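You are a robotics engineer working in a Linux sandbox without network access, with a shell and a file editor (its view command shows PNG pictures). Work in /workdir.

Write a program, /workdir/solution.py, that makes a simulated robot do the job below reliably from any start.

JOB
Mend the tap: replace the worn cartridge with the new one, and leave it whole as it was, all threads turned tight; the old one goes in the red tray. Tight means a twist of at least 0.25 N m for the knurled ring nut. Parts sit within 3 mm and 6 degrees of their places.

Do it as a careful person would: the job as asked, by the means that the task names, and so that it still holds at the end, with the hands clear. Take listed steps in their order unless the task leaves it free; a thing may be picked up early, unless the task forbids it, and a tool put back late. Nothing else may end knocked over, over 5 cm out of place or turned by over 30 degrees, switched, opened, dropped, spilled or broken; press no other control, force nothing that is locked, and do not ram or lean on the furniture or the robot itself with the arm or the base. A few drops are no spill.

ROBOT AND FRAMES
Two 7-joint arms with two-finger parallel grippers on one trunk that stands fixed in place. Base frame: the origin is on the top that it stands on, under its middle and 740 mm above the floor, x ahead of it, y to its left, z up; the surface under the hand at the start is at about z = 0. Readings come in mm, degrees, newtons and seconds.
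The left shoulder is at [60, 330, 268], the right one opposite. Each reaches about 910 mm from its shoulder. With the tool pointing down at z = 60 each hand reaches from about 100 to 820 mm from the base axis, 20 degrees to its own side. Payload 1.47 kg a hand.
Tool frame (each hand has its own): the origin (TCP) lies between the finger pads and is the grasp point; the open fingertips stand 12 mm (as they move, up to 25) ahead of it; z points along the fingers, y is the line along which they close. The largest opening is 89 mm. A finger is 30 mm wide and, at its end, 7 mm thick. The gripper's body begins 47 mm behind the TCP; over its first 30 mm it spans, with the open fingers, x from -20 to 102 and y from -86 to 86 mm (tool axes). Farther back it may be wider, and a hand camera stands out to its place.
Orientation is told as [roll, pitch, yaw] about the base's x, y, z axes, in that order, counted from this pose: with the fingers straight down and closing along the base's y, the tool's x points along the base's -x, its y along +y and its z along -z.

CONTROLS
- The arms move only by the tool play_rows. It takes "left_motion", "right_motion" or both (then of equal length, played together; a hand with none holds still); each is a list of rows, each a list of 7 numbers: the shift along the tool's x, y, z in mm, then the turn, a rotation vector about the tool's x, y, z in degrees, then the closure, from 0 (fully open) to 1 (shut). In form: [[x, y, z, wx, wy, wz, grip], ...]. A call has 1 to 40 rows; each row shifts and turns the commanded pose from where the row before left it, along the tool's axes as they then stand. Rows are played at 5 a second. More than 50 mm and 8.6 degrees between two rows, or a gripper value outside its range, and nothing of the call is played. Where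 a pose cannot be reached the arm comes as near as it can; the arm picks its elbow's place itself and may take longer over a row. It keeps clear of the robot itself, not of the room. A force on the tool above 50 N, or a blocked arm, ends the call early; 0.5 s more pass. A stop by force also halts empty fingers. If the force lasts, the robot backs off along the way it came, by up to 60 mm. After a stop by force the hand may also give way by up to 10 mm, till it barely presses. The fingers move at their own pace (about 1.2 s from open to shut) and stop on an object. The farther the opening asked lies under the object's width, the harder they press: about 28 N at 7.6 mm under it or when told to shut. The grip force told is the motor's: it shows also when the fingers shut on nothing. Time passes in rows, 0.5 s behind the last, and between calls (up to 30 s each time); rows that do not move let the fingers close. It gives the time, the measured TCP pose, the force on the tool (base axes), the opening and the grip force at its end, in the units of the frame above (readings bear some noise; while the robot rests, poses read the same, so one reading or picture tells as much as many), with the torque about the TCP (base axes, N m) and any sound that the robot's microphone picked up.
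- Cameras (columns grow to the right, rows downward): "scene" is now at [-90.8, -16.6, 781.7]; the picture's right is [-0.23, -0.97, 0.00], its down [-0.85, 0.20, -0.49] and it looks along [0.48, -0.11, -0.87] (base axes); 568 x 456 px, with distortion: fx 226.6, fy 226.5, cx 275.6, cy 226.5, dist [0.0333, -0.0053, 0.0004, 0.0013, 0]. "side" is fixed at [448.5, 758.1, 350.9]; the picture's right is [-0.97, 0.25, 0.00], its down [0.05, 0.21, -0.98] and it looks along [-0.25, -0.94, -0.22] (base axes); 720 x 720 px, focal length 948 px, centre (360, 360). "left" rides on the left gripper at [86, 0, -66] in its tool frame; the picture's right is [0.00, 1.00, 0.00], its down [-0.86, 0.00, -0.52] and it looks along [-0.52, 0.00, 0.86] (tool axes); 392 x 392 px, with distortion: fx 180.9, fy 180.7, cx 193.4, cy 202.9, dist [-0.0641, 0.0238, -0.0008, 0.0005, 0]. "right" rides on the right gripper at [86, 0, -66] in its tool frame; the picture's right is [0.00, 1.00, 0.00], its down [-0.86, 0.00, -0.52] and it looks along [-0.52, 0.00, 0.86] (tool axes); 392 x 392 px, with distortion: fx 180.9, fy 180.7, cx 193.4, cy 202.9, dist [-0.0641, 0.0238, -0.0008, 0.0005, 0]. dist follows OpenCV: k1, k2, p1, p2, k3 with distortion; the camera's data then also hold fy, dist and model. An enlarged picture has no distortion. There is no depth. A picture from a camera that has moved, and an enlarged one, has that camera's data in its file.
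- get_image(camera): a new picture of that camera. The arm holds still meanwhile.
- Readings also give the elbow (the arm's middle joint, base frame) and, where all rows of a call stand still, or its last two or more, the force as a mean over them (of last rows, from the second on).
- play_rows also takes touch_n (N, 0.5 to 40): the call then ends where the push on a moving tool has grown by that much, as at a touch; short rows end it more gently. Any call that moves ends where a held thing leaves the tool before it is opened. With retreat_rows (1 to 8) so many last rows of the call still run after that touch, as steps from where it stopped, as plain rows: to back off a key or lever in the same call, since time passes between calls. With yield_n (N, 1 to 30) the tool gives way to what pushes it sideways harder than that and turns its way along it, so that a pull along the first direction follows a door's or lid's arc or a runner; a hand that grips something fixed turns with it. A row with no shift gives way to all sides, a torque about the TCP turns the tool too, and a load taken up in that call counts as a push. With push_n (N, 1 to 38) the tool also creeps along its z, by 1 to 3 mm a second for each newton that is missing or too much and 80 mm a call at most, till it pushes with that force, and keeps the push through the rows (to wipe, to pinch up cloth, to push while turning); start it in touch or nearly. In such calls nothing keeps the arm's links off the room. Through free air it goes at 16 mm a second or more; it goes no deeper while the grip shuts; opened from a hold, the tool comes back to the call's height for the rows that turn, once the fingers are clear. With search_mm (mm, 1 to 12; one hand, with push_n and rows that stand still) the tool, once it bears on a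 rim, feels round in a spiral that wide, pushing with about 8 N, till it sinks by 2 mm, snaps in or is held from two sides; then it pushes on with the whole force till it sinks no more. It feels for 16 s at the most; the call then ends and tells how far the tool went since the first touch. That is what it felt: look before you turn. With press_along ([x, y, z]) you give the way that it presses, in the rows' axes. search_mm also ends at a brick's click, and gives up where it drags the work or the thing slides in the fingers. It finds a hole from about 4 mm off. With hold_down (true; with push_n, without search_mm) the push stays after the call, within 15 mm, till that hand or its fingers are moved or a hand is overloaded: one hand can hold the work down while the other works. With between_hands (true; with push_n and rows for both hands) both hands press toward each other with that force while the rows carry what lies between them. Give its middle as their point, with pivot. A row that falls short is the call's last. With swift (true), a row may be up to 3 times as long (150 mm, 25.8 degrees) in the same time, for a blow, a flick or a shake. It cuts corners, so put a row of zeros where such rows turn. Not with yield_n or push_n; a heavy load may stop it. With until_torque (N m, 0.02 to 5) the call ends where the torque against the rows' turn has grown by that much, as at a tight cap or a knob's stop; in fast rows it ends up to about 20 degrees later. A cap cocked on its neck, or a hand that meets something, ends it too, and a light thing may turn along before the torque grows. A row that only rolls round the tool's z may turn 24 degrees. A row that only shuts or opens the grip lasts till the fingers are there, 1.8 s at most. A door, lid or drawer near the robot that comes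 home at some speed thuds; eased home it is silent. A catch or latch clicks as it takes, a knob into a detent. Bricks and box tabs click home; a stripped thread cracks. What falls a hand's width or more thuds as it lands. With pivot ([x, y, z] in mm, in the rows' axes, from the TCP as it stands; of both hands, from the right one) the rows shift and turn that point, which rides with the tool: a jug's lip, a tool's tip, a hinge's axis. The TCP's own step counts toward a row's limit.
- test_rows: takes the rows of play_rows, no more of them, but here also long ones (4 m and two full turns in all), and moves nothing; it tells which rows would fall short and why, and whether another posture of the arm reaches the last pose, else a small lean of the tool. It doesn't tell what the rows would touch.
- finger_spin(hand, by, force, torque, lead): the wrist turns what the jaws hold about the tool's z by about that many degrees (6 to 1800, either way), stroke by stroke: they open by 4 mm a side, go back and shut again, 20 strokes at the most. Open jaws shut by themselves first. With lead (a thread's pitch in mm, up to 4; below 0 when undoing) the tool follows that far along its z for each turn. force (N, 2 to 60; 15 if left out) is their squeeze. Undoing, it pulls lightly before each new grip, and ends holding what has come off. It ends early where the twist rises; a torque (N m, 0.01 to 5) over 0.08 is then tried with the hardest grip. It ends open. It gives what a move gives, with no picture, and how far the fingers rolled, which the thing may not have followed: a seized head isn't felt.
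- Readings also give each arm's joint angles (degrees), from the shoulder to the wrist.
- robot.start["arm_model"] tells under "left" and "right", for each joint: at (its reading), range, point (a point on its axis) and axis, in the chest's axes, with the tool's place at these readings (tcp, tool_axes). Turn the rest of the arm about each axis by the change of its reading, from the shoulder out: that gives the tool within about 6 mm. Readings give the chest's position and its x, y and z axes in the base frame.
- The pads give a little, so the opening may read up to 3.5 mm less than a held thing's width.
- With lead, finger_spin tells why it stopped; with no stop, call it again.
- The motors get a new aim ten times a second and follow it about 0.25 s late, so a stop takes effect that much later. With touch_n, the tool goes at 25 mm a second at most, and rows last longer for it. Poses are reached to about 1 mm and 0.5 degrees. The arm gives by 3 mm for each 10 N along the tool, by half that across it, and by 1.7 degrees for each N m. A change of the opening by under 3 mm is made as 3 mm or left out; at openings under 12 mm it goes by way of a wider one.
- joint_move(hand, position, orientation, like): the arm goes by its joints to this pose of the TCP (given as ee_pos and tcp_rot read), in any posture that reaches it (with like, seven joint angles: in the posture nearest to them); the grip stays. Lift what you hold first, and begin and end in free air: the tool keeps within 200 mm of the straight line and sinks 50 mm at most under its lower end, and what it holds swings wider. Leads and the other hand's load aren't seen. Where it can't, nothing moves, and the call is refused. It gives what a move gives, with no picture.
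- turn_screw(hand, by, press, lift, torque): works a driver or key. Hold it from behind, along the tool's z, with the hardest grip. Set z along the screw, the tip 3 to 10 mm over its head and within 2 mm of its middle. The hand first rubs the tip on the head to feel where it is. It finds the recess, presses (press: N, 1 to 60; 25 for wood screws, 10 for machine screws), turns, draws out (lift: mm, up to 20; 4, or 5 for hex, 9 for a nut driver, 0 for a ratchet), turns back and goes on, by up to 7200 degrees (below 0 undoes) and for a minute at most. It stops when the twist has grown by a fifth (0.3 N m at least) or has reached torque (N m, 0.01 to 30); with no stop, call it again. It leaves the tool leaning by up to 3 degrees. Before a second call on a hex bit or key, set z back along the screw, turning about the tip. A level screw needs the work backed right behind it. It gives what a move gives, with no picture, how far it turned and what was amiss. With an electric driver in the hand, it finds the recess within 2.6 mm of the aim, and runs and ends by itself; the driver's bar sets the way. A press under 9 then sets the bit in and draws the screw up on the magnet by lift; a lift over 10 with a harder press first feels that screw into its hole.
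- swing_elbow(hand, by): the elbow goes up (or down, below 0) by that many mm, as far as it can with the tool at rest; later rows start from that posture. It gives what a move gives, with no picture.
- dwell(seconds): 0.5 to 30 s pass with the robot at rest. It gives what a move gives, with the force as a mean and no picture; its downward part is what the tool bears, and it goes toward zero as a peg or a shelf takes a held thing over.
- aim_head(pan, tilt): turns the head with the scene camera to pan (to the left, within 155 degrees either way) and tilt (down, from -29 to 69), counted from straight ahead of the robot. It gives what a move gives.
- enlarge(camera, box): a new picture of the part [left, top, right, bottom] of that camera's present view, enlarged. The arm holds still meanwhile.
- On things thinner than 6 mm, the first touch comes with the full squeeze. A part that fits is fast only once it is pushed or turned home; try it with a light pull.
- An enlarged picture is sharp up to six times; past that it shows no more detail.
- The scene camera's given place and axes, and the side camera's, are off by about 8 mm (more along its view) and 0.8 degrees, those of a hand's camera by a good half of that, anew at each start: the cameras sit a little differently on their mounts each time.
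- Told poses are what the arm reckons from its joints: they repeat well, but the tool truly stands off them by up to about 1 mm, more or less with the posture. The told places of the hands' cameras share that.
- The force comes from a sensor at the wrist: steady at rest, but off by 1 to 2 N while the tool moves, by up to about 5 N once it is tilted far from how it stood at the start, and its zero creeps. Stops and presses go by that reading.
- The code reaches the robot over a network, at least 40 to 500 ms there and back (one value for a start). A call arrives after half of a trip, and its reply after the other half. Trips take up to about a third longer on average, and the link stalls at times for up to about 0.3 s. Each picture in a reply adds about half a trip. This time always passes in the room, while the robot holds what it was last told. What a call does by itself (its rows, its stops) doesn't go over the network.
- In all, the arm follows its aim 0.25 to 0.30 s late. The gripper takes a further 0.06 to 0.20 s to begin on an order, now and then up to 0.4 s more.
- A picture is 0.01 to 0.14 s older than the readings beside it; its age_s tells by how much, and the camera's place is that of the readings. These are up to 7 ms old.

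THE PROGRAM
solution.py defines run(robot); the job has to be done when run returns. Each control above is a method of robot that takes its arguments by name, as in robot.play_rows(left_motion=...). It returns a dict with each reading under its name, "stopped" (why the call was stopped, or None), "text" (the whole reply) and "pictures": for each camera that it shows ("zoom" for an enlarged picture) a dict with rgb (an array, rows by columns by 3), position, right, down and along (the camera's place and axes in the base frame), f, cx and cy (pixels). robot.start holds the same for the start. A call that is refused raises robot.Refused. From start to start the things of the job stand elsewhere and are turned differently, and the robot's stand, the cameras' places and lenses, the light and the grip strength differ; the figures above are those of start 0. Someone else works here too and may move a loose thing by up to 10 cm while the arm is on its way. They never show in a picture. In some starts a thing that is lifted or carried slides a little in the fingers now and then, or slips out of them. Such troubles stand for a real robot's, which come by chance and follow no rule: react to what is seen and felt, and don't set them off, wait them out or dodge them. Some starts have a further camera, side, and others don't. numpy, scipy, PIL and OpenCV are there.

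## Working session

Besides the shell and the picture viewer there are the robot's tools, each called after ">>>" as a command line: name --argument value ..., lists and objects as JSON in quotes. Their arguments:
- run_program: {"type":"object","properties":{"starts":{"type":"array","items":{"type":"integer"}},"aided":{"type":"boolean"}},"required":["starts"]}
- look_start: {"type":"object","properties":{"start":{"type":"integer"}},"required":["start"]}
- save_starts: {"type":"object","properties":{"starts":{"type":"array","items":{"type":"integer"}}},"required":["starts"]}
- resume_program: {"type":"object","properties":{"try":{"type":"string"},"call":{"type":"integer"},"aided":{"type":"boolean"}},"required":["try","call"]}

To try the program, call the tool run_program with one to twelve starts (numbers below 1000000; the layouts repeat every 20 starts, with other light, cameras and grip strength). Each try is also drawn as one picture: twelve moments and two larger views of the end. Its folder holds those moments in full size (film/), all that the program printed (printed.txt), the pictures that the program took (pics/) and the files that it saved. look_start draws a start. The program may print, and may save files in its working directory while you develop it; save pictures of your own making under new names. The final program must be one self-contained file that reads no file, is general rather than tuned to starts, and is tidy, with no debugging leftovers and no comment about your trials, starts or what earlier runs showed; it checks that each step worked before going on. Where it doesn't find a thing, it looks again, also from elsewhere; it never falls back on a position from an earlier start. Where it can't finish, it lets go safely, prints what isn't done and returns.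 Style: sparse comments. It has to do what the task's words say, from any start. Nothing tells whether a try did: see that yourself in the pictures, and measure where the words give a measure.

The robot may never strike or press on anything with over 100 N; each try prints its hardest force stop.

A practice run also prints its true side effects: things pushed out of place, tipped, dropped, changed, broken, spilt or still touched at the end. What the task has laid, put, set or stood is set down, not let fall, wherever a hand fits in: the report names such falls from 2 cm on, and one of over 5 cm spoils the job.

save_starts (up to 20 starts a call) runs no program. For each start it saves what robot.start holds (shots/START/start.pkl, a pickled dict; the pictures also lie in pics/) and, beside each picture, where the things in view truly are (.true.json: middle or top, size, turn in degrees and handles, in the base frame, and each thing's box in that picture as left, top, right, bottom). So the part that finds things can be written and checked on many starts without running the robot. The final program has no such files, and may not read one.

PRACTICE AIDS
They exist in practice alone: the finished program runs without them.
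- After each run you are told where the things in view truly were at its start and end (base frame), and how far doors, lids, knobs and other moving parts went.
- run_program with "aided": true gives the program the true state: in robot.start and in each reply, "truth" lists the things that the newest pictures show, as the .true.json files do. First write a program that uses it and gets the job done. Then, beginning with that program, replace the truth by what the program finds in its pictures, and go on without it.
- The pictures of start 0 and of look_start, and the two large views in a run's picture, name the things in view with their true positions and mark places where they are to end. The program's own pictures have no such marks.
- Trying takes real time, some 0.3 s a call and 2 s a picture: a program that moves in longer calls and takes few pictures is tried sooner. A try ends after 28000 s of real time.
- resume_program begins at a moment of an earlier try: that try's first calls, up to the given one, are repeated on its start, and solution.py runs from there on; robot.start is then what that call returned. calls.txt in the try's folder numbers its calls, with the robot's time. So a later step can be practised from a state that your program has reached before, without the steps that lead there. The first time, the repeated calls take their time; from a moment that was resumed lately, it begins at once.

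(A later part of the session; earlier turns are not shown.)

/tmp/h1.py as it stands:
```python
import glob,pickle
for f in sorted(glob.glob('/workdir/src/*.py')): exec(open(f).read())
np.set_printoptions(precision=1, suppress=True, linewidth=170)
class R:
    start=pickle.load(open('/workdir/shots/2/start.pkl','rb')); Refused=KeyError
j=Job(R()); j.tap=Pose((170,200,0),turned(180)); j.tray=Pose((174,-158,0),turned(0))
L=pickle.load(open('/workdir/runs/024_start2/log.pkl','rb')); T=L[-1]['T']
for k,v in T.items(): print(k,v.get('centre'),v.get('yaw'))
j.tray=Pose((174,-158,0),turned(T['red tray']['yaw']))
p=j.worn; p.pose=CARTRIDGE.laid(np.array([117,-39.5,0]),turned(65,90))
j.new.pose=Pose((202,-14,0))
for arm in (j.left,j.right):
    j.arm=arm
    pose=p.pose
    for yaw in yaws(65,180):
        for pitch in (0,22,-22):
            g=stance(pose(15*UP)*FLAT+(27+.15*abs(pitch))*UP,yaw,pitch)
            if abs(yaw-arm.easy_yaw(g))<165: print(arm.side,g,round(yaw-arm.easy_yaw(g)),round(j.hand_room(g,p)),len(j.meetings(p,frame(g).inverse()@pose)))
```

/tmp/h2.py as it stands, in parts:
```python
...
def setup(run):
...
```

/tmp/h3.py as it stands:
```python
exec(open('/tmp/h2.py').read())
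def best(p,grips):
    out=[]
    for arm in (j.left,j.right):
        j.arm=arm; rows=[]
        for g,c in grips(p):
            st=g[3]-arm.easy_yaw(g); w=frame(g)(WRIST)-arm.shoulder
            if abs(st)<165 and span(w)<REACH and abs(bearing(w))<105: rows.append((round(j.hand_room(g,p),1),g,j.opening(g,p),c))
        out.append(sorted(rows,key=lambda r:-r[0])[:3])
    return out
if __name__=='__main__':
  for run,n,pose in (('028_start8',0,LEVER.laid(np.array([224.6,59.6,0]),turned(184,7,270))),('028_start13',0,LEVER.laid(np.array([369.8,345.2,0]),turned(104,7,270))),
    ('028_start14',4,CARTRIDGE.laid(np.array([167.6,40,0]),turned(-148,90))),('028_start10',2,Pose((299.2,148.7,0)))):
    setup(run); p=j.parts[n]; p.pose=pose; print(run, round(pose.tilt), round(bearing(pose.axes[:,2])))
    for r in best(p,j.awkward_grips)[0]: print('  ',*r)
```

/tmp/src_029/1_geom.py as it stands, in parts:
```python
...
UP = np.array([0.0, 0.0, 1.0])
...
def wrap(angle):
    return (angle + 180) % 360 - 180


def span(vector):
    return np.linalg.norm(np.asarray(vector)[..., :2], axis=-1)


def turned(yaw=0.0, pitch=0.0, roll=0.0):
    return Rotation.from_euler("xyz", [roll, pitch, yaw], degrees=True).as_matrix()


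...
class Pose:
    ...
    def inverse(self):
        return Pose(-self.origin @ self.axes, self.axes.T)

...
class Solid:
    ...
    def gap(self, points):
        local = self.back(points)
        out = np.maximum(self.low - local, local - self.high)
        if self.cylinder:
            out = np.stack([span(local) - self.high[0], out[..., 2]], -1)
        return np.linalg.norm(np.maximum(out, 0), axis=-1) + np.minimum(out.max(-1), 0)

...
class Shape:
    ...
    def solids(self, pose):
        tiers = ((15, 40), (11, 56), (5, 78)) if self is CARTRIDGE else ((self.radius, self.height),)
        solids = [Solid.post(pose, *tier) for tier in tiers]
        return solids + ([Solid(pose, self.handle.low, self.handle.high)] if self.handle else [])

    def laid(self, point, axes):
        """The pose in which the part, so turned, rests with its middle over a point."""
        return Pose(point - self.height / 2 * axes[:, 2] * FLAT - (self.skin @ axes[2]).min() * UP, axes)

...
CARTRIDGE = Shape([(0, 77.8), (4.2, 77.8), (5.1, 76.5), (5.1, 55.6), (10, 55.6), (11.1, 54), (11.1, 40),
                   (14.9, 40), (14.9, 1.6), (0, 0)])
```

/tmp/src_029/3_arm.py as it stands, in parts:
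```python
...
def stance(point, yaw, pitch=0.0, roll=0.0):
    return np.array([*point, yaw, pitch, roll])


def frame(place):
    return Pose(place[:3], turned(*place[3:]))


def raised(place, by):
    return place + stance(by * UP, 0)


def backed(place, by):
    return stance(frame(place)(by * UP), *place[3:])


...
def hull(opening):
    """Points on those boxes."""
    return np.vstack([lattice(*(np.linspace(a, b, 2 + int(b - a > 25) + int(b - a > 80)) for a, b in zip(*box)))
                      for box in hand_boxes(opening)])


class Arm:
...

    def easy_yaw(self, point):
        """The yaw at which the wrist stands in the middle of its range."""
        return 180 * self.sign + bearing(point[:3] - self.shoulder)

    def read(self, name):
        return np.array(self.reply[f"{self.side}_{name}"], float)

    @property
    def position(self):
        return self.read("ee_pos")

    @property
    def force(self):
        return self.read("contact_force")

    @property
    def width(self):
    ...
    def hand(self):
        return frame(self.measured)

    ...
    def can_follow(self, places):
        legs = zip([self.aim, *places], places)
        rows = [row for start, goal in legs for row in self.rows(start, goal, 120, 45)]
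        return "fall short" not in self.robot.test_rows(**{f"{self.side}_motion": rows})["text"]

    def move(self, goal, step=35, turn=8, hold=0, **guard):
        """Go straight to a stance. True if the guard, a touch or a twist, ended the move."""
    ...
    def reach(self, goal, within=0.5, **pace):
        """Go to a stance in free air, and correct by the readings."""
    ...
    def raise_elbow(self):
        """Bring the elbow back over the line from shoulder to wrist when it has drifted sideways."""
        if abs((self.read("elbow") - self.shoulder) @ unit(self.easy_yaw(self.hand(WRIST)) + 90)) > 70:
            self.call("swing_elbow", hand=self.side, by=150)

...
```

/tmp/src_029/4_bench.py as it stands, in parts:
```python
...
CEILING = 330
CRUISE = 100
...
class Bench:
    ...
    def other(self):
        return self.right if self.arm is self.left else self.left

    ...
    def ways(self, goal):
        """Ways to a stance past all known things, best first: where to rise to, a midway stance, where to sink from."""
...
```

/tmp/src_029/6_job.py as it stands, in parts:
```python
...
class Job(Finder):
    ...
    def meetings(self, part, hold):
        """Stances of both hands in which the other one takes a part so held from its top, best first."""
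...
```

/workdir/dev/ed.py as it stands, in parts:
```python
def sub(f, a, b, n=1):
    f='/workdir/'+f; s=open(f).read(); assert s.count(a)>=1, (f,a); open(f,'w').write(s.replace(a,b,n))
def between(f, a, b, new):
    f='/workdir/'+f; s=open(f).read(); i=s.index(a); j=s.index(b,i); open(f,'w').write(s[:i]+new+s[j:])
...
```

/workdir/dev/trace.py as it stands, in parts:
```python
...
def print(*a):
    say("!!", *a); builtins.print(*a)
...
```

```bash
cd /workdir && grep -n "left the tool" runs/029_start67/log.txt | head; W=250 ./lg 029_start67 13 400 | grep -n "" | sed -n '55,140p'
```

```text
94:   #251 play_rows ['stopped in row 5 (left hand): the held thing left the tool; the commanded pose is now the measured one']
95:  take RAISED Mishap('stopped in row 5 (left hand): the held thing left the tool; the commanded pose is now the measured one') #251 t=441 at l [268.4 180.7  93.   63.9  -0.1   0. ] F=[-0.6 -0.3  0.1] w=10.8 [0.7]
96:!! new cartridge: stopped in row 5 (left hand): the held thing left the tool; the commanded pose is now the measured one
97:   #256 play_rows ['heard: thud', 'stopped in row 8 (left hand): the held thing left the tool; the commanded pose is now the measured one']
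98:        approach RAISED Mishap('stopped in row 8 (left hand): the held thing left the tool; the commanded pose is now the measured one') #256 t=452 at l [292.4 169.9 166.2 123.   -0.2  -0.1] F=[-0.5 -0.3  0.6] w=0.0 []
99:!! new cartridge: stopped in row 8 (left hand): the held thing left the tool; the commanded pose is now the measured one
55:    grasp new cartridge #250 t=439 at l [268.2 180.7  66.6  63.8  -0.1   0.1] F=[-0.4 -0.3  0.6] w=21.1 
56:   #251 play_rows ['stopped in row 5 (left hand): the held thing left the tool; the commanded pose is now the measured one']
57:  take RAISED Mishap('stopped in row 5 (left hand): the held thing left the tool; the commanded pose is now the measured one') #251 t=441 at l [268.4 180.7  93.   63.9  -0.1   0. ] F=[-0.6 -0.3  0.1] w=10.8 [0.7]
58:!! new cartridge: stopped in row 5 (left hand): the held thing left the tool; the commanded pose is now the measured one
59:   #256 play_rows ['heard: thud', 'stopped in row 8 (left hand): the held thing left the tool; the commanded pose is now the measured one']
60:        approach RAISED Mishap('stopped in row 8 (left hand): the held thing left the tool; the commanded pose is now the measured one') #256 t=452 at l [292.4 169.9 166.2 123.   -0.2  -0.1] F=[-0.5 -0.3  0.6] w=0.0 []
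61:!! new cartridge: stopped in row 8 (left hand): the held thing left the tool; the commanded pose is now the measured one
62:      release new cartridge #258 t=457 at l [292.4 169.9 166.1 123.1  -0.2  -0.1] F=[-0.3 -0.2  0.5] w=40.9 
63:      stow  right [ 469.6 -355.   329.7  -40.    -0.1   -0.1] q [  19.8  -14.4  -20.3  114.2   -5.1   79.3 -138.9] left [292.9 170.3 204.9 123.1  -0.2  -0.1] q [ 33.1 -37.    1.3 153.2   0.7  64.  -23.1] right [ 469.6 -355.   329.7  -40.    -0.1   -0
64:    free_hands  #261 t=458 at l [292.9 170.3 204.9 123.1  -0.2  -0.1] F=[-0.2 -0.1  0.3] w=40.9 
65:      approach new cartridge [292.5 170.  200.  150.    0.    0. ] strain 5 room 90 q [ 27.  -36.9   6.8 153.6   4.5  63.4   0.3] 
66:        approach new cartridge [283. 169. 200.  60.   0.   0.] strain -84 room 80 q [ 47.  -39.1 -10.  154.9  -7.2  64.  -77.8] 
67:      identify new cartridge at [283. 169.   0.] [[0.52, 0.53]] -> 0.49 (array([266.4, 141.8,  14.9]), 90, -92) TILTED [268.0, 142.0, 13.0] 90 yaw -2.0 z [-9.0, 36.0] 
68:    search new cartridge {'name': 'new cartridge', 'centre': [268.0, 142.0, 13.0], 'size': [30.0, 33.0, 78.0], 'yaw': -2.0, 'tilt': 90, 'foot_top_z': [-9.0, 36.0]} 
69:        approach new cartridge [267.2 165.7  27.   88.1   0.    0. ] strain -54 room 7 q [ 40.9 -26.8  -2.9 168.2  -2.3  38.7 -51.7] 
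70:        sight new cartridge [0.62] [267.5 180.2  14.9] -103.5 TILTED [268.0, 142.0, 13.0] 90 yaw -2.0 z [-9.0, 36.0] 
71:      grasp new cartridge #280 t=490 at l [266.6 165.   27.   88.1   0.3   0.4] F=[-0.3 -0.2  0.6] w=28.8 
72:      hand_over RAISED NoRoom('the other hand cannot get at it') #289 t=460 at r [ 469.6 -355.   329.7  -40.    -0.1   -0.1] F=[ 0.  -0.1  0.4] w=0.0 []
73:!! new cartridge: the other hand cannot get at it
74:      stow  right [ 469.6 -354.9  329.6  -40.    -0.1   -0.1] q [  19.8  -14.4  -20.2  114.2   -5.1   79.3 -138.9] left [283.6  41.8 340.4  89.9   0.1 -29.4] q [ 49.  -35.6  14.1 136.6 -19.2  64.7 -22.3] right [ 469.6 -354.9  329.6  -40.    -0.1   -0
75:        approach new cartridge [328.9 154.1  27.  241.    0.3   0. ] strain 94 room 33 q [ 13.5 -19.8  20.9 155.9   9.8  43.   87.1] 
76:        release new cartridge #303 t=540 at l [329.8 153.9  30.5 241.    0.3   0.1] F=[-0.1 -0.2  0.2] w=41.5 
77:        sight new cartridge [0.66] [322.6 141.4  14.9] 150.9 TILTED [341.0, 176.0, 13.0] 90 yaw 150.0 z [-9.0, 36.0] 
78:      stow  right [ 469.6 -354.9  329.6  -40.    -0.1   -0.1] q [  19.8  -14.4  -20.2  114.2   -5.1   79.3 -138.9] left [329.8 154.6 204.8 241.1   0.2   0. ] q [ 13.  -29.4  18.4 147.    9.9  61.6  85.5] right [ 469.6 -354.9  329.6  -40.    -0.1   -0
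79:    free_hands  #308 t=545 at l [329.8 154.6 204.8 241.1   0.2   0. ] F=[-0.3 -0.2 -0.1] w=41.5 [35s]
80:      approach new cartridge [341.5 175.4 200.  150.    0.    0. ] strain -1 room 76 q [ 28.2 -27.7   0.4 147.7   0.5  60.2  -1.4] 
81:        approach new cartridge [340.8 174.8 200.  240.    0.    0. ] strain 89 room 99 q [ 12.2 -28.9  15.4 147.9   8.6  60.4  81.6] 
82:      identify new cartridge at [340.8 174.8   0. ] [[0.59, 0.61]] -> 0.58 (array([341.4, 175.4,  14.9]), 90, 60) TILTED [341.0, 176.0, 13.0] 90 yaw 150.0 z [-9.0, 36.0] 
83:    search new cartridge {'name': 'new cartridge', 'centre': [341.0, 176.0, 13.0], 'size': [30.0, 33.0, 78.0], 'yaw': 150.0, 'tilt': 90, 'foot_top_z': [-9.0, 36.0]} 
84:        approach new cartridge [329.5 154.7  27.   59.9   0.    0. ] strain -87 room 32 q [ 48.4 -14.4 -16.3 157.5  -6.4  36.7 -82.1] 
85:        sight new cartridge [0.72] [321.4 140.6  14.9] 63.3 TILTED [341.0, 176.0, 13.0] 90 yaw 150.0 z [-9.0, 36.0] 
86:      grasp new cartridge #326 t=581 at l [329.  153.6  27.   59.6   0.   -0.2] F=[-0.2 -0.5  0.8] w=28.8 [15s]
87:      hand_over RAISED NoRoom('the other hand cannot get at it') #334 t=547 at r [ 469.6 -354.9  329.6  -40.    -0.1   -0.1] F=[-0.2 -0.3  0.6] w=40.9 []
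88:!! new cartridge: the other hand cannot get at it
89:      stow  right [ 469.6 -354.9  329.6  -40.    -0.1   -0.1] q [  19.8  -14.4  -20.2  114.2   -5.1   79.3 -138.9] left [289.6  41.5 342.4 269.5  -0.1  -0.2] q [ 20.1 -23.9  24.8 119.   10.   83.  131.3] right [ 469.6 -354.9  329.6  -40.    -0.1   -0
90:        approach new cartridge [302.  -95.6  27.  119.6   0.    0. ] strain -0 room 69 q [ 36.4  13.3  24.7 121.4  -7.6  46.9   5.7] 
91:        release new cartridge #349 t=634 at l [302.2 -96.2  27.  119.5   0.2   0.3] F=[-0.5 -0.2  0.3] w=41.5 
92:        sight new cartridge [0.74] [ 310.  -109.2   15. ] -128.7 TILTED [291.0, -75.0, 13.0] 90 yaw -150.0 z [-9.0, 36.0] 
93:      stow  right [ 469.6 -354.9  329.6  -40.    -0.1   -0.1] q [  19.8  -14.4  -20.2  114.2   -5.1   79.3 -138.9] left [301.6 -95.9 205.2 119.5   0.2   0.3] q [ 34.6   5.4  26.5 115.1  -2.5  59.8   1.8] right [ 469.6 -354.9  329.6  -40.    -0.1   -0
94:    free_hands  #354 t=639 at l [301.6 -95.9 205.2 119.5   0.2   0.3] F=[-0.3 -0.1  0.1] w=41.5 [39s]
95:      approach new cartridge [290.6 -75.4 200.  120.    0.    0. ] strain 0 room 156 q [ 34.1   1.3  26.5 120.3  -0.7  58.7   1. ] 
96:        approach new cartridge [290.1 -76.6 200.   30.    0.    0. ] strain -90 room 155 q [ 32.9   1.4  27.9 120.3  -1.   58.5 -88.4] 
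97:      identify new cartridge at [290.1 -76.6   0. ] [[0.61, 0.6]] -> 0.61 (array([290.4, -74.8,  14.9]), 90, 120) TILTED [291.0, -75.0, 13.0] 90 yaw -150.0 z [-9.0, 36.0] 
98:    search new cartridge {'name': 'new cartridge', 'centre': [291.0, -75.0, 13.0], 'size': [30.0, 33.0, 78.0], 'yaw': -150.0, 'tilt': 90, 'foot_top_z': [-9.0, 36.0]} 
99:        approach new cartridge [302.2 -95.6  27.  119.6   0.    0. ] strain -0 room 68 q [ 37.4  16.7  23.8 122.6 -10.3  42.7   7.4] 
100:        sight new cartridge [0.74] [ 309.8 -109.2   14.9] 116.2 TILTED [291.0, -75.0, 13.0] 90 yaw -150.0 z [-9.0, 36.0] 
101:      grasp new cartridge #374 t=673 at l [301.8 -96.1  26.7 119.7  -0.1  -0.1] F=[-0.3 -0.3  0.5] w=28.8 
102:      hand_over RAISED NoRoom('the other hand cannot get at it') #381 t=641 at r [ 469.6 -354.9  329.6  -40.    -0.1   -0.1] F=[-0.2 -0.4  0.6] w=40.9 []
103:!! new cartridge: the other hand cannot get at it
104:      stow  right [ 469.6 -354.9  329.6  -40.    -0.1   -0.1] q [  19.8  -14.4  -20.2  114.2   -5.1   79.3 -138.9] left [290.9  41.7 341.5 270.   -0.1  -0.1] q [ 19.7 -23.8  25.  119.1  10.   82.9 131.6] right [ 469.6 -354.9  329.6  -40.    -0.1   -0
105:        approach new cartridge [301.2 -95.7  26.7 119.6  -0.1   0. ] strain 0 room 69 q [ 36.2  13.2  25.  121.7  -7.4  46.7   5.5] 
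106:        release new cartridge #395 t=722 at l [302.  -95.2  26.7 119.7  -0.1   0.1] F=[ 0.  -0.2  0.3] w=41.5 
107:        sight new cartridge [0.74] [ 309.5 -108.1   14.9] -150.3 TILTED [290.0, -74.0, 13.0] 90 yaw -150.0 z [-9.0, 36.0] 
108:      stow  right [ 469.6 -354.9  329.6  -40.    -0.1   -0.1] q [  19.8  -14.4  -20.2  114.2   -5.1   79.3 -138.9] left [301.1 -95.9 204.6 119.7  -0.3  -0.3] q [ 35.1   5.8  26.3 114.6  -3.3  60.5   2.7] right [ 469.6 -354.9  329.6  -40.    -0.1   -0
109:    free_hands  #400 t=727 at l [301.1 -95.9 204.6 119.7  -0.3  -0.3] F=[ 0.1 -0.2  0.2] w=41.5 [40s]
110:      approach new cartridge [290.3 -74.3 200.  120.    0.    0. ] strain 0 room 156 q [ 34.5   1.2  26.3 120.5  -1.   58.5   1.3] 
111:        approach new cartridge [289.4 -75.8 200.   30.    0.    0. ] strain -89 room 155 q [ 33.4   1.2  27.5 120.5  -1.2  58.4 -88.2] 
112:      identify new cartridge at [289.4 -75.8   0. ] [[0.61, 0.61]] -> 0.61 (array([290.1, -73.7,  14.9]), 90, 120) TILTED [290.0, -74.0, 13.0] 90 yaw -150.0 z [-9.0, 36.0] 
113:    search new cartridge {'name': 'new cartridge', 'centre': [290.0, -74.0, 13.0], 'size': [30.0, 33.0, 78.0], 'yaw': -150.0, 'tilt': 90, 'foot_top_z': [-9.0, 36.0]} 
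114:        approach new cartridge [302.  -94.4  27.  119.7   0.    0. ] strain 0 room 68 q [ 37.7  16.6  23.5 122.8 -10.3  42.5   7.4] 
115:        sight new cartridge [0.75] [ 309.4 -108.3   14.9] 116.3 TILTED [290.0, -74.0, 13.0] 90 yaw -150.0 z [-9.0, 36.0] 
116:      grasp new cartridge #417 t=757 at l [302.5 -95.3  26.9 119.6  -0.1  -0.4] F=[-0.1 -0.3  0.4] w=28.8 
117:      hand_over RAISED NoRoom('the other hand cannot get at it') #424 t=729 at r [ 469.6 -354.9  329.6  -40.    -0.1   -0.1] F=[-0.5 -0.2  0.6] w=40.9 []
118:!! new cartridge: the other hand cannot get at it
119:      stow  right [ 469.6 -354.9  329.6  -40.    -0.1   -0.1] q [  19.8  -14.4  -20.2  114.2   -5.1   79.3 -138.9] left [289.6  42.1 341.8 270.1  -0.3  -0.6] q [ 20.2 -23.8  24.4 119.   10.3  83.2 131.7] right [ 469.6 -354.9  329.6  -40.    -0.1   -0
120:        approach new cartridge [302.5 -95.8  26.9 119.6  -0.1   0. ] strain -0 room 68 q [ 36.4  13.2  24.7 121.7  -7.6  46.7   5.2] 
121:        release new cartridge #438 t=806 at l [302.7 -96.8  26.9 119.5  -0.1   0. ] F=[ 0.2 -0.4  0.4] w=41.5 
122:        sight new cartridge [0.74] [ 310.1 -109.4   14.9] -150.5 TILTED [291.0, -75.0, 13.0] 90 yaw -150.0 z [-9.0, 36.0] 
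123:      stow  right [ 469.6 -354.9  329.6  -40.    -0.1   -0.1] q [  19.8  -14.4  -20.2  114.2   -5.1   79.3 -138.9] left [301.9 -96.7 205.4 119.5  -0.1  -0.1] q [ 35.2   5.8  26.2 114.6  -3.   60.3   2.2] right [ 469.6 -354.9  329.6  -40.    -0.1   -0
124:    free_hands  #443 t=811 at l [301.9 -96.7 205.4 119.5  -0.1  -0.1] F=[ 0.1 -0.6  0.2] w=41.5 [35s]
125:      approach new cartridge [290.8 -75.6 200.  120.    0.    0. ] strain 0 room 156 q [ 34.5   1.4  26.1 120.2  -0.8  58.8   1.3] 
126:        approach new cartridge [290.4 -76.  200.   30.    0.    0. ] strain -90 room 155 q [ 33.3   1.3  27.5 120.4  -1.   58.5 -88.4] 
127:      identify new cartridge at [290.4 -76.    0. ] [[0.61, 0.61]] -> 0.61 (array([290.6, -75. ,  14.9]), 90, 120) TILTED [291.0, -75.0, 13.0] 90 yaw -150.0 z [-9.0, 36.0] 
128:    search new cartridge {'name': 'new cartridge', 'centre': [291.0, -75.0, 13.0], 'size': [30.0, 33.0, 78.0], 'yaw': -150.0, 'tilt': 90, 'foot_top_z': [-9.0, 36.0]} 
129:        approach new cartridge [302.4 -95.8  27.  119.7   0.    0. ] strain 0 room 68 q [ 37.6  16.6  23.4 122.6  -9.5  42.7   7.2] 
130:        sight new cartridge [0.75] [ 310.2 -109.6   14.9] 116.3 TILTED [291.0, -75.0, 13.0] 90 yaw -150.0 z [-9.0, 36.0] 
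131:      grasp new cartridge #462 t=844 at l [303.1 -96.6  27.3 119.6  -0.2   0.1] F=[ 0.1 -0.3  0.4] w=28.8 
132:      hand_over RAISED NoRoom('the other hand cannot get at it') #470 t=813 at r [ 469.6 -354.9  329.6  -40.    -0.1   -0.1] F=[-0.5 -0.3  0.5] w=40.9 []
133:!! new cartridge: the other hand cannot get at it
134:      stow  right [ 469.6 -354.9  329.6  -40.    -0.1   -0.1] q [  19.8  -14.4  -20.2  114.2   -5.1   79.3 -138.9] left [289.6  41.5 342.1 270.1   0.2   0.1] q [ 19.8 -24.   25.2 119.    9.8  83.1 132. ] right [ 469.6 -354.9  329.6  -40.    -0.1   -0
135:        approach new cartridge [302.1 -95.8  27.3 119.6  -0.2   0. ] strain -0 room 69 q [ 36.7  13.2  24.6 121.3  -7.5  46.8   5.3] 
136:        release new cartridge #484 t=894 at l [302.5 -95.4  27.2 119.4   0.    0. ] F=[-0.2 -0.3  0.3] w=41.5 
137:        sight new cartridge [0.73] [ 309.4 -107.8   15. ] -34.0 TILTED [290.0, -74.0, 13.0] 90 yaw -150.0 z [-9.0, 36.0] 
138:      stow  right [ 469.6 -354.9  329.6  -40.    -0.1   -0.1] q [  19.7  -14.4  -20.2  114.2   -5.1   79.3 -138.9] left [302.  -96.2 205.8 119.5  -0.3   0. ] q [ 35.3   5.9  26.  114.3  -3.   60.7   2.2] right [ 469.6 -354.9  329.6  -40.    -0.1   -0
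139:    free_hands  #489 t=898 at l [302.  -96.2 205.8 119.5  -0.3   0. ] F=[ 0.  -0.3  0.5] w=41.5 [34s]
140:      approach new cartridge [290.2 -74.  200.  120.    0.    0. ] strain 0 room 156 q [ 34.6   1.3  26.  120.3  -0.7  59.    0.9] 
```

View /workdir/runs/029_start67/film.png

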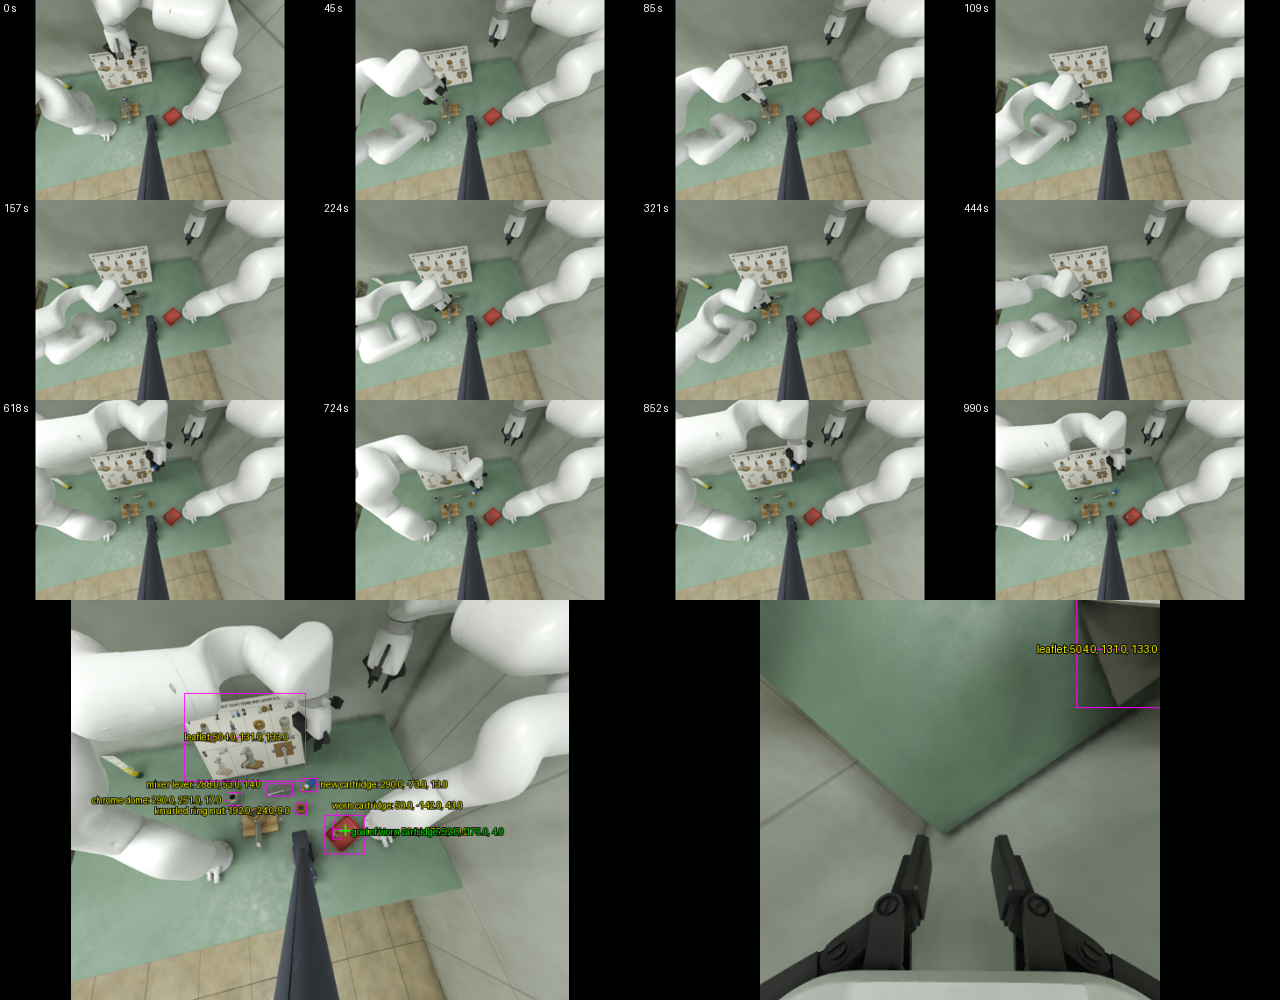

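```bash
cd /workdir && sed -n 100,125p runs/029_start67/log.txt | cut -c1-330; grep -n "" runs/029_start67/calls.txt | sed -n '280,296p' | cut -c1-200; diff /tmp/src_028/4_bench.py src/4_bench.py
```

```text
      release new cartridge #258 t=457 at l [292.4 169.9 166.1 123.1  -0.2  -0.1] F=[-0.3 -0.2  0.5] w=40.9 
      stow  right [ 469.6 -355.   329.7  -40.    -0.1   -0.1] q [  19.8  -14.4  -20.3  114.2   -5.1   79.3 -138.9] left [292.9 170.3 204.9 123.1  -0.2  -0.1] q [ 33.1 -37.    1.3 153.2   0.7  64.  -23.1] right [ 469.6 -355.   329.7  -40.    -0.1   -0.1] q [  19.8  -14.4  -20.3  114.2   -5.1   79.3 -138.9] w 0.0 
    free_hands  #261 t=458 at l [292.9 170.3 204.9 123.1  -0.2  -0.1] F=[-0.2 -0.1  0.3] w=40.9 
      approach new cartridge [292.5 170.  200.  150.    0.    0. ] strain 5 room 90 q [ 27.  -36.9   6.8 153.6   4.5  63.4   0.3] 
        approach new cartridge [283. 169. 200.  60.   0.   0.] strain -84 room 80 q [ 47.  -39.1 -10.  154.9  -7.2  64.  -77.8] 
      identify new cartridge at [283. 169.   0.] [[0.52, 0.53]] -> 0.49 (array([266.4, 141.8,  14.9]), 90, -92) TILTED [268.0, 142.0, 13.0] 90 yaw -2.0 z [-9.0, 36.0] 
    search new cartridge {'name': 'new cartridge', 'centre': [268.0, 142.0, 13.0], 'size': [30.0, 33.0, 78.0], 'yaw': -2.0, 'tilt': 90, 'foot_top_z': [-9.0, 36.0]} 
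        approach new cartridge [267.2 165.7  27.   88.1   0.    0. ] strain -54 room 7 q [ 40.9 -26.8  -2.9 168.2  -2.3  38.7 -51.7] 
        sight new cartridge [0.62] [267.5 180.2  14.9] -103.5 TILTED [268.0, 142.0, 13.0] 90 yaw -2.0 z [-9.0, 36.0] 
      grasp new cartridge #280 t=490 at l [266.6 165.   27.   88.1   0.3   0.4] F=[-0.3 -0.2  0.6] w=28.8 
      hand_over RAISED NoRoom('the other hand cannot get at it') #289 t=460 at r [ 469.6 -355.   329.7  -40.    -0.1   -0.1] F=[ 0.  -0.1  0.4] w=0.0 []
!! new cartridge: the other hand cannot get at it
      stow  right [ 469.6 -354.9  329.6  -40.    -0.1   -0.1] q [  19.8  -14.4  -20.2  114.2   -5.1   79.3 -138.9] left [283.6  41.8 340.4  89.9   0.1 -29.4] q [ 49.  -35.6  14.1 136.6 -19.2  64.7 -22.3] right [ 469.6 -354.9  329.6  -40.    -0.1   -0.1] q [  19.8  -14.4  -20.2  114.2   -5.1   79.3 -138.9] w 40.9 
        approach new cartridge [328.9 154.1  27.  241.    0.3   0. ] strain 94 room 33 q [ 13.5 -19.8  20.9 155.9   9.8  43.   87.1] 
        release new cartridge #303 t=540 at l [329.8 153.9  30.5 241.    0.3   0.1] F=[-0.1 -0.2  0.2] w=41.5 
        sight new cartridge [0.66] [322.6 141.4  14.9] 150.9 TILTED [341.0, 176.0, 13.0] 90 yaw 150.0 z [-9.0, 36.0] 
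      stow  right [ 469.6 -354.9  329.6  -40.    -0.1   -0.1] q [  19.8  -14.4  -20.2  114.2   -5.1   79.3 -138.9] left [329.8 154.6 204.8 241.1   0.2   0. ] q [ 13.  -29.4  18.4 147.    9.9  61.6  85.5] right [ 469.6 -354.9  329.6  -40.    -0.1   -0.1] q [  19.8  -14.4  -20.2  114.2   -5.1   79.3 -138.9] w 40.9 
    free_hands  #308 t=545 at l [329.8 154.6 204.8 241.1   0.2   0. ] F=[-0.3 -0.2 -0.1] w=41.5 [35s]
      approach new cartridge [341.5 175.4 200.  150.    0.    0. ] strain -1 room 76 q [ 28.2 -27.7   0.4 147.7   0.5  60.2  -1.4] 
        approach new cartridge [340.8 174.8 200.  240.    0.    0. ] strain 89 room 99 q [ 12.2 -28.9  15.4 147.9   8.6  60.4  81.6] 
      identify new cartridge at [340.8 174.8   0. ] [[0.59, 0.61]] -> 0.58 (array([341.4, 175.4,  14.9]), 90, 60) TILTED [341.0, 176.0, 13.0] 90 yaw 150.0 z [-9.0, 36.0] 
    search new cartridge {'name': 'new cartridge', 'centre': [341.0, 176.0, 13.0], 'size': [30.0, 33.0, 78.0], 'yaw': 150.0, 'tilt': 90, 'foot_top_z': [-9.0, 36.0]} 
        approach new cartridge [329.5 154.7  27.   59.9   0.    0. ] strain -87 room 32 q [ 48.4 -14.4 -16.3 157.5  -6.4  36.7 -82.1] 
        sight new cartridge [0.72] [321.4 140.6  14.9] 63.3 TILTED [341.0, 176.0, 13.0] 90 yaw 150.0 z [-9.0, 36.0] 
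      grasp new cartridge #326 t=581 at l [329.  153.6  27.   59.6   0.   -0.2] F=[-0.2 -0.5  0.8] w=28.8 [15s]
      hand_over RAISED NoRoom('the other hand cannot get at it') #334 t=547 at r [ 469.6 -354.9  329.6  -40.    -0.1   -0.1] F=[-0.2 -0.3  0.6] w=40.9 []
280:280 490.0 s play_rows
281:281 492.3 s play_rows
282:282 492.9 s test_rows
283:283 497.7 s play_rows
284:284 500.5 s play_rows
285:285 501.9 s swing_elbow
286:286 503.4 s play_rows
287:287 504.8 s play_rows
288:288 506.2 s play_rows
289:289 507.7 s play_rows
290:290 511.3 s play_rows
291:291 512.4 s play_rows
292:292 512.9 s test_rows
293:293 514.3 s play_rows
294:294 516.9 s play_rows
295:295 518.7 s play_rows
296:296 520.5 s test_rows
87a88,95
>     def opening(self, place, part):
>         """How wide the jaws must stand at a stance to clear the part."""
>         if self.arm.held:
>             return round(min(self.arm.width + SLACK, WIDEST))
>         x, y, z = (frame(place).inverse() @ (part.pose or BASE))(part.shape.skin).T
>         between = (abs(x) < 20) & (z > -FINGERTIPS - 3)
>         return round(min(2 * abs(y[between]).max() + SLACK, WIDEST) if between.any() else self.arm.opening)
> 
90,92c98,100
<         corners, body = np.vstack([solid.corners() for solid in solids]), hand(hull(part.opening))
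<         gaps = [Solid(hand, *box).gap(corners).min() for box in hand_boxes(part.opening)]
<         return min(*gaps, *(solid.gap(body).min() for solid in solids))
---
>         opening, corners = self.opening(place, part), np.vstack([solid.corners() for solid in solids])
>         gaps = [Solid(hand, *box).gap(corners).min() for box in hand_boxes(opening)]
>         return min(*gaps, *(solid.gap(hand(hull(opening))).min() for solid in solids))
94,96c102,104
<     def travel(self, goal, onward=()):
<         """Go up, across and down to a stance, past all known things. False if there is no such way."""
<         arm, start, ways = self.arm, self.arm.aim, []
---
>     def ways(self, goal):
>         """Ways to a stance past all known things, best first: where to rise to, a midway stance, where to sink from."""
>         arm, start = self.arm, self.arm.aim
99,109c107,124
<             body = np.vstack([body, arm.held.shape.corners(arm.hold)])
<         heights = np.linspace(max(start[2], goal[2]), max(start[2], CEILING), 16)
<         for middle in ((start + goal) / 2, np.r_[start[:3], goal[3:]], np.r_[goal[:3], start[3:]]):
<             path = np.vstack([np.linspace(start, middle, 8), np.linspace(middle, goal, 8)])
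<             swept = np.vstack([frame(raised(place, -place[2]))(body) for place in path])
<             for height in heights:
<                 high = height + swept[:, 2].min() > (CRUISE if span(goal - start) > 25 else 20)
<                 if high and self.room(swept + height * UP) > 10:
<                     ways.append([raised(place, height - place[2]) for place in (start, middle, goal)])
<                     break
<         for rise, middle, over in sorted(ways, key=lambda way: way[0][2] // 40):
---
>             body = np.vstack([body, arm.hold(arm.held.shape.skin)])
>         solids = self.solids() + [solid for solid in self.other.solids() if solid.gap(frame(start)(body)).min() > 10]
>         for lowest in sorted({start[2], goal[2]}, reverse=True):
>             ways = []
>             for middle in ((start + goal) / 2, np.r_[start[:3], goal[3:]], np.r_[goal[:3], start[3:]]):
>                 path = np.vstack([np.linspace(start, middle, 8), np.linspace(middle, goal, 8)])
>                 swept = np.vstack([frame(raised(place, -place[2]))(body) for place in path])
>                 for height in np.linspace(lowest, max(lowest, CEILING), 16):
>                     high = height + swept[:, 2].min() > (CRUISE if span(goal - start) > 25 else 20)
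>                     if high and all(solid.gap(swept + height * UP).min() > 10 for solid in solids):
>                         ways.append([raised(place, height - place[2]) for place in (start, middle, goal)])
>                         break
>             yield from sorted(ways, key=lambda way: way[0][2] // 40)
> 
>     def travel(self, goal, onward=()):
>         """Go up, across and down to a stance. False if there is no way that the arm can follow."""
>         arm = self.arm
>         for rise, middle, over in self.ways(goal):
134a150,151
>             if not self.arm.held:
>                 self.arm.opening = self.opening(goal, part)
```

```bash
cd /workdir && cat > /tmp/m1.py <<'E'
exec(open('/tmp/h2.py').read())
setup('029_start67'); p=j.new
L,Rr=j.left,j.right
def put(arm,st,elbow,w):
    arm.aim=np.array(st,float); arm.reply={**arm.reply,f'{arm.side}_ee_pos':list(st[:3]),f'{arm.side}_tcp_rot':[st[5],st[4],wrap(st[3])],f'{arm.side}_elbow':elbow,f'{arm.side}_gripper_width':w}
put(L,[289.6,41.5,342.4,269.5,0,0],[150,300,690],28.8); put(Rr,[469.6,-354.9,329.6,-40,0,0],[200,-380,640],0)
p.pose=CARTRIDGE.laid(np.array([290,-75,0]),turned(120,90))
hold=frame(stance((302,-95.6,27),119.6)).inverse()@p.pose
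L.held,L.hold=p,hold; j.arm=L
for give,take,grip in j.meetings(p,hold)[:3]:
    print('give',give,'take',take)
    put(L,give,[150,300,690],28.8)
    j.arm=Rr; Rr.opening=p.opening
    goal=backed(take,90); print(goal,len(list(j.ways(goal))))
    body=hull(41); start=Rr.aim
    for middle in ((start + goal) / 2, np.r_[start[:3], goal[3:]], np.r_[goal[:3], start[3:]]):
        path = np.vstack([np.linspace(start, middle, 8), np.linspace(middle, goal, 8)])
        swept = np.vstack([frame(place)(body) for place in path])
        print([round(s.gap(swept).min()) for s in j.solids()], [round(s.gap(swept).min()) for s in L.solids()])
    j.arm=L
E
python3 /tmp/m1.py
```

```text
give [289.9  41.9 342.1 269.6   0.    0. ] take [ 290.  -10.  330. -180.    0.  -90.]
[ 290. -100.  330. -180.    0.  -90.] 0
[393, 114, 339, 273, 265, 122, -13, 98, 281, 281, 319, 322, 330, 333, 287, 322, 277, 294, 401, 278, 302, 292, 280] [101, 98, 190, 192, 103, 103, 103, 103, 105, 105, 198, 251, 313, 380, 451]
[393, 114, 339, 273, 265, 160, -110, -119, 281, 281, 319, 322, 330, 333, 287, 322, 277, 294, 401, 278, 302, 292, 280] [101, 98, 190, 192, 103, 103, 103, 103, 105, 105, 198, 251, 313, 380, 451]
[319, 114, 339, 271, 184, 143, 72, 112, 281, 281, 319, 322, 330, 333, 287, 322, 276, 291, 395, 278, 302, 292, 280] [9, -4, 101, 7, 26, 35, 16, 22, 14, 17, 27, 94, 165, 238, 311]
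give [293.   41.9 341.7 269.6  -0.1 -15. ] take [ 290.  -10.  330. -180.    0.  -90.]
[ 290. -100.  330. -180.    0.  -90.] 0
[393, 114, 339, 273, 265, 122, -13, 98, 281, 281, 319, 322, 330, 333, 287, 322, 277, 294, 401, 278, 302, 292, 280] [101, 96, 189, 186, 103, 103, 103, 103, 105, 106, 195, 245, 306, 376, 451]
[393, 114, 339, 273, 265, 160, -110, -119, 281, 281, 319, 322, 330, 333, 287, 322, 277, 294, 401, 278, 302, 292, 280] [101, 96, 189, 189, 103, 103, 103, 103, 105, 106, 195, 245, 306, 376, 451]
[319, 114, 339, 271, 184, 143, 72, 112, 281, 281, 319, 322, 330, 333, 287, 322, 276, 291, 395, 278, 302, 292, 280] [9, -4, 99, -9, 30, 31, 18, 20, 14, 16, -3, 76, 158, 232, 311]
give [289.9  41.9 342.1 269.6   0.    0. ] take [ 290.  -10.  330. -180.   15.  -90.]
[ 290. -100.  330. -180.   15.  -90.] 0
[390, 106, 346, 279, 257, 134, -6, 93, 280, 280, 324, 322, 329, 334, 289, 323, 275, 291, 399, 281, 305, 296, 285] [101, 96, 189, 189, 103, 103, 103, 103, 105, 106, 196, 250, 314, 382, 452]
[390, 106, 346, 279, 257, 169, -99, -120, 280, 280, 324, 322, 329, 334, 289, 323, 275, 291, 399, 281, 305, 296, 285] [101, 96, 189, 189, 103, 103, 103, 103, 105, 106, 196, 250, 314, 382, 452]
[320, 106, 342, 275, 184, 159, 75, 112, 280, 280, 324, 322, 329, 333, 289, 323, 275, 291, 399, 281, 305, 296, 285] [15, -4, 104, 16, 34, 39, 20, 23, 20, 21, 27, 94, 165, 238, 311]
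```

```bash
cd /workdir && cat dev/ed.py && cat > /tmp/e1.py <<'E'
exec(open('/workdir/dev/ed.py').read())
between(B, '    def ways(self, goal):', '    @property\n    def pace', '''    def ways(self, goal):
        """Level ways to over a stance, past all known things, best first. The hand turns as it goes, or at a stop."""
        arm, start = self.arm, self.arm.aim
        body = hull(round(max(arm.opening, arm.width)))
        if arm.held:
            body = np.vstack([body, arm.hold(arm.held.shape.skin)])
        solids = self.solids() + [solid for solid in self.other.solids() if solid.gap(frame(start)(body)).min() > 10]
        stops = [start[:3] + share * (goal - start)[:3] for share in (0, 1, 0.7, 0.4)]
        courses = [[start, goal]] + [[start, np.r_[stop, start[3:]], np.r_[stop, goal[3:]], goal] for stop in stops]
        for lowest in sorted({start[2], goal[2]}, reverse=True):
            ways = []
            for course in courses:
                path = np.vstack([np.linspace(a, b, 2 + int(span(b - a) / 35 + np.abs(b - a)[3:].sum() / 20))
                                  for a, b in zip(course, course[1:])])
                swept = np.vstack([frame(raised(place, -place[2]))(body) for place in path])
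                for height in np.linspace(lowest, max(lowest, CEILING), 16):
                    high = height + swept[:, 2].min() > (CRUISE if span(goal - start) > 25 else 20)
                    if high and all(solid.gap(swept + height * UP).min() > 10 for solid in solids):
                        ways.append([raised(place, height - place[2]) for place in course])
                        break
                if ways and ways[0][0][2] < lowest + 40:
                    yield ways.pop()
            yield from sorted(ways, key=lambda way: way[0][2] // 40)

    def travel(self, goal, onward=()):
        """Go up, across and down to a stance. False if there is no way that the arm can follow."""
        arm = self.arm
        for way in self.ways(goal):
            if arm.can_follow([*way, goal, *onward]):
                for place in way:
                    if np.abs(place - arm.aim).max() > 1:
                        arm.move(place, step=self.pace)
                arm.raise_elbow()
                arm.reach(goal, within=1.5, step=self.pace)
                return True
        return False

''')
sub(B, '''                        ways.append([raised(place, height - place[2]) for place in course])
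                        break
                if ways and ways[0][0][2] < lowest + 40:
                    yield ways.pop()
            yield from sorted(ways, key=lambda way: way[0][2] // 40)
''', '''                        ways.append([raised(place, height - place[2]) for place in course])
                        break
                if ways and ways[-1][0][2] < lowest + 40:
                    yield ways.pop()
            yield from sorted(ways, key=lambda way: way[0][2] // 40)
''')
E
python3 /tmp/e1.py && python3 /tmp/m1.py | grep -v "^\[[0-9]*,"
cat > /tmp/h4.py <<'E'
exec(open('/tmp/h3.py').read().split("if __name__")[0])
for run,n,pose in (('028_start14',4,CARTRIDGE.laid(np.array([167.6,40,0]),turned(-148,90))),('028_start10',2,Pose((299.2,148.7,0)))):
    L=setup(run); p=j.parts[n]; p.pose=pose; print(run,'tap',j.tap.origin,j.tap.heading,'tray',j.tray.origin,j.tray.heading,[ (q.name,q.pose.origin) for q in j.parts if q.pose])
    print(L[-1]['T'][{4:'new cartridge',2:'knurled ring nut'}[n]])
    for r in best(p,j.awkward_grips)[0]:
        j.arm=j.left; g=r[1]; hand=frame(g); op=r[2]
        print('  ',*r,[(i,round(s.gap(hand(hull(op))).min(),1),hull(op)[s.gap(hand(hull(op))).argmin()]) for i,s in enumerate(j.solids(p)) if s.gap(hand(hull(op))).min()<6])
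E
python3 /tmp/h4.py
```

```text
def sub(f, a, b, n=1):
    f='/workdir/'+f; s=open(f).read(); assert s.count(a)>=1, (f,a); open(f,'w').write(s.replace(a,b,n))
def between(f, a, b, new):
    f='/workdir/'+f; s=open(f).read(); i=s.index(a); j=s.index(b,i); open(f,'w').write(s[:i]+new+s[j:])
G,V,A,B,S,J,T='src/1_geom.py','src/2_vision.py','src/3_arm.py','src/4_bench.py','src/5_search.py','src/6_job.py','dev/trace.py'
give [289.9  41.9 342.1 269.6   0.    0. ] take [ 290.  -10.  330. -180.    0.  -90.]
[ 290. -100.  330. -180.    0.  -90.] 2
give [293.   41.9 341.7 269.6  -0.1 -15. ] take [ 290.  -10.  330. -180.    0.  -90.]
[ 290. -100.  330. -180.    0.  -90.] 2
give [289.9  41.9 342.1 269.6   0.    0. ] take [ 290.  -10.  330. -180.   15.  -90.]
[ 290. -100.  330. -180.   15.  -90.] 2
028_start14 tap [220.3 149.6   0. ] -179.89788827704737 tray [128. -38.   0.] -2.0 [('lever', array([391.9,  24.6,   0. ])), ('dome', array([290., -49.,   0.])), ('ring nut', array([391., -75.,   0.])), ('worn cartridge', array([125.4, -40.4,   4. ])), ('new cartridge', array([200.6,  60.6,  14.9]))]
{'name': 'new cartridge', 'centre': [167.0, 42.0, 15.0], 'size': [30.0, 33.0, 78.0], 'yaw': -58.0, 'tilt': 90, 'foot_top_z': [-2.0, 32.0]}
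   -2.0 [187.9  52.7  30.3 212.   22.    0. ] 43 22 [(8, np.float64(1.5), array([15. , 45.5,  2. ])), (9, np.float64(1.5), array([15. , 45.5,  2. ])), (12, np.float64(-2.0), array([  0. , -33.5, -24. ]))]
   -3.0 [187.9  52.7  27.   32.    0.    0. ] 43 0 [(8, np.float64(1.5), array([-15. , -33.5, -24. ])), (9, np.float64(1.5), array([-15. , -33.5, -24. ])), (12, np.float64(-3.0), array([ 15. ,  33.5, -24. ]))]
   -3.0 [187.9  52.7  27.  212.    0.    0. ] 43 0 [(8, np.float64(1.5), array([ 15. ,  33.5, -24. ])), (9, np.float64(1.5), array([ 15. ,  33.5, -24. ])), (12, np.float64(-3.0), array([-15. , -33.5, -24. ]))]
028_start10 tap [220.9 201.3   0. ] -179.94942108659163 tray [165. -12.   0.] -103.0 [('lever', array([342.5,  -1.7,   0. ])), ('dome', array([316., 325.,   0.])), ('ring nut', array([299.2, 148.7,   0. ])), ('worn cartridge', array([219.5, 200. ,  82. ])), ('new cartridge', array([317.5, 209.7,   0. ]))]
{'name': 'knurled ring nut', 'centre': [298.0, 148.0, 9.0], 'size': [44.0, 44.0, 18.0], 'yaw': 28.0, 'tilt': 0, 'foot_top_z': [0.0, 18.0]}
   -2.0 [299.2 148.7  30.3  30.   22.    0. ] 57 22 [(12, np.float64(-2.0), array([  0. ,  40.5, -24. ])), (24, np.float64(2.3), array([20., 45., 62.]))]
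   -2.0 [299.2 148.7  30.3 120.  -22.    0. ] 57 22 [(12, np.float64(-2.0), array([  0. ,  28.5, -24. ]))]
   -2.0 [299.2 148.7  30.3 135.  -22.    0. ] 56 22 [(12, np.float64(-2.0), array([  0.,  28., -24.])), (22, np.float64(2.5), array([ 15., -52.,   2.]))]
```

```bash
cd /workdir && cat /tmp/k7.py; ls -la /tmp/cases.pkl; cat /tmp/k1.py | head -40; free -m
```

```text
# collect identify cases: pictures, point, and the truth (centre) that best applies
exec(open('/tmp/h2.py').read())
import re,os
NAMES = {"lever": "mixer lever", "dome": "chrome dome", "ring nut": "knurled ring nut", "worn cartridge": "worn cartridge", "new cartridge": "new cartridge"}
out=[]
for run in sorted(glob.glob('/workdir/runs/02[2-9]_*')+glob.glob('/workdir/runs/03*_*')):
    if not os.path.exists(run+'/log.pkl'): continue
    txt=open(run+'/log.txt').read()
    if 'identify' not in txt: continue
    L=pickle.load(open(run+'/log.pkl','rb'))
    pts=[(m[0],np.array(m[1].split(),float)) for m in re.findall(r'identify (.*?) at \[(.*?)\]',txt)]
    idx=[i for i,r in enumerate(L) if r['tag'].endswith('identify')]
    pairs=[]; k=0
    while k+1<len(idx):
        if idx[k+1]==idx[k]+1: pairs.append(idx[k]); k+=2
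        else: k+=1
    if len(pairs)!=len(pts): print(run,'mismatch'); continue
    done=[]
    for i,(name,point) in zip(pairs,pts):
        if any(a==name and span(b-point)<18 for a,b in done): continue
        done.append((name,point)); T=L[i+1]['T']; t=T.get('red tray')
        later=[L[k]['T'].get(NAMES[name]) for k in range(i-1,min(i+4,len(L)))]
        others=[(n,T[m]) for n,m in NAMES.items() if m in T and n!=name]
        out.append(dict(run=run.split('/')[-1],i=i,name=name,point=point,views=[(r['pic'],r['error'],r['green']) for r in L[i:i+2]],truth=[t for t in later if t],tap=L[i]['tap'],tray=t,others=others))
print(len(out)); pickle.dump(out,open('/tmp/cases.pkl','wb'))
for d in out:
    t=min(d['truth'],key=lambda t:span(np.array(t['centre'])-d['point']),default=None)
    if t and span(np.array(t['centre'])-d['point'])<45 and t['centre'][2]<60: print(d['run'][1:].replace('_start','/'),d['i'],d['name'][:4],t['tilt'],round(span(np.array(t['centre'])-d['point'])),end=' | ')
-rw-r--r-- 1 agent agent 360389712 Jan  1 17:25 /tmp/cases.pkl
exec(open('/tmp/h1.py').read().split("L=pickle")[0])
import re,sys,os
NAMES = {"lever": "mixer lever", "dome": "chrome dome", "ring nut": "knurled ring nut", "worn cartridge": "worn cartridge", "new cartridge": "new cartridge"}
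out=[]; jobs=[]
for run in sorted(glob.glob('/workdir/runs/02[2-5]_*')):
    if not os.path.exists(run+'/log.pkl'): continue
    L=pickle.load(open(run+'/log.pkl','rb'))
    pts=[(m[0],np.array(m[1].split(),float)) for m in re.findall(r'identify (.*?) at \[(.*?)\]',open(run+'/log.txt').read())]
    idx=[i for i,r in enumerate(L) if r['tag'].endswith('identify')]
    pairs=[]; k=0
    while k+1<len(idx):
        if idx[k+1]==idx[k]+1: pairs.append(idx[k]); k+=2
        else: k+=1
    if len(pairs)!=len(pts): print(run,'mismatch',len(pairs),len(pts)); continue
    done=[]
    for n,(i,(name,point)) in enumerate(zip(pairs,pts)):
        if any(a==name and span(b-point)<18 for a,b in done): continue
        done.append((name,point))
        if len(done)%2!=int(sys.argv[1]): continue
        views=[View(r['pic'],r['error'],r['green']) for r in L[i:i+2]]
        j.tap=Pose(L[i]['tap'][0],turned(L[i]['tap'][1])); T=L[i+1]['T']; t=T.get('red tray')
        j.tray=Pose(np.array(t['centre'])*FLAT,turned(t['yaw']+90)) if t else Pose((900,900,0))
        part=[p for p in j.parts if p.name==name][0]
        R=fits(views,part.shape,j.resting(part.shape,point),(30,30,0),('xyc','xyzabc'))
        later=[L[k]['T'].get(NAMES[name]) for k in range(i+1,min(i+5,len(L)))]
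        out.append(dict(run=run,i=i,name=name,point=point,R=[(p.origin,p.axes,s) for p,s in R],truth=later,tap=L[i]['tap'],tray=(j.tray.origin,j.tray.axes)))
    del L
    pickle.dump(out,open(f'/tmp/k1_{sys.argv[1]}.pkl','wb'))
print(len(out))
               total        used        free      shared  buff/cache   available
Mem:            3984         354        3633          13         236        3630
Swap:              0           0           0
```

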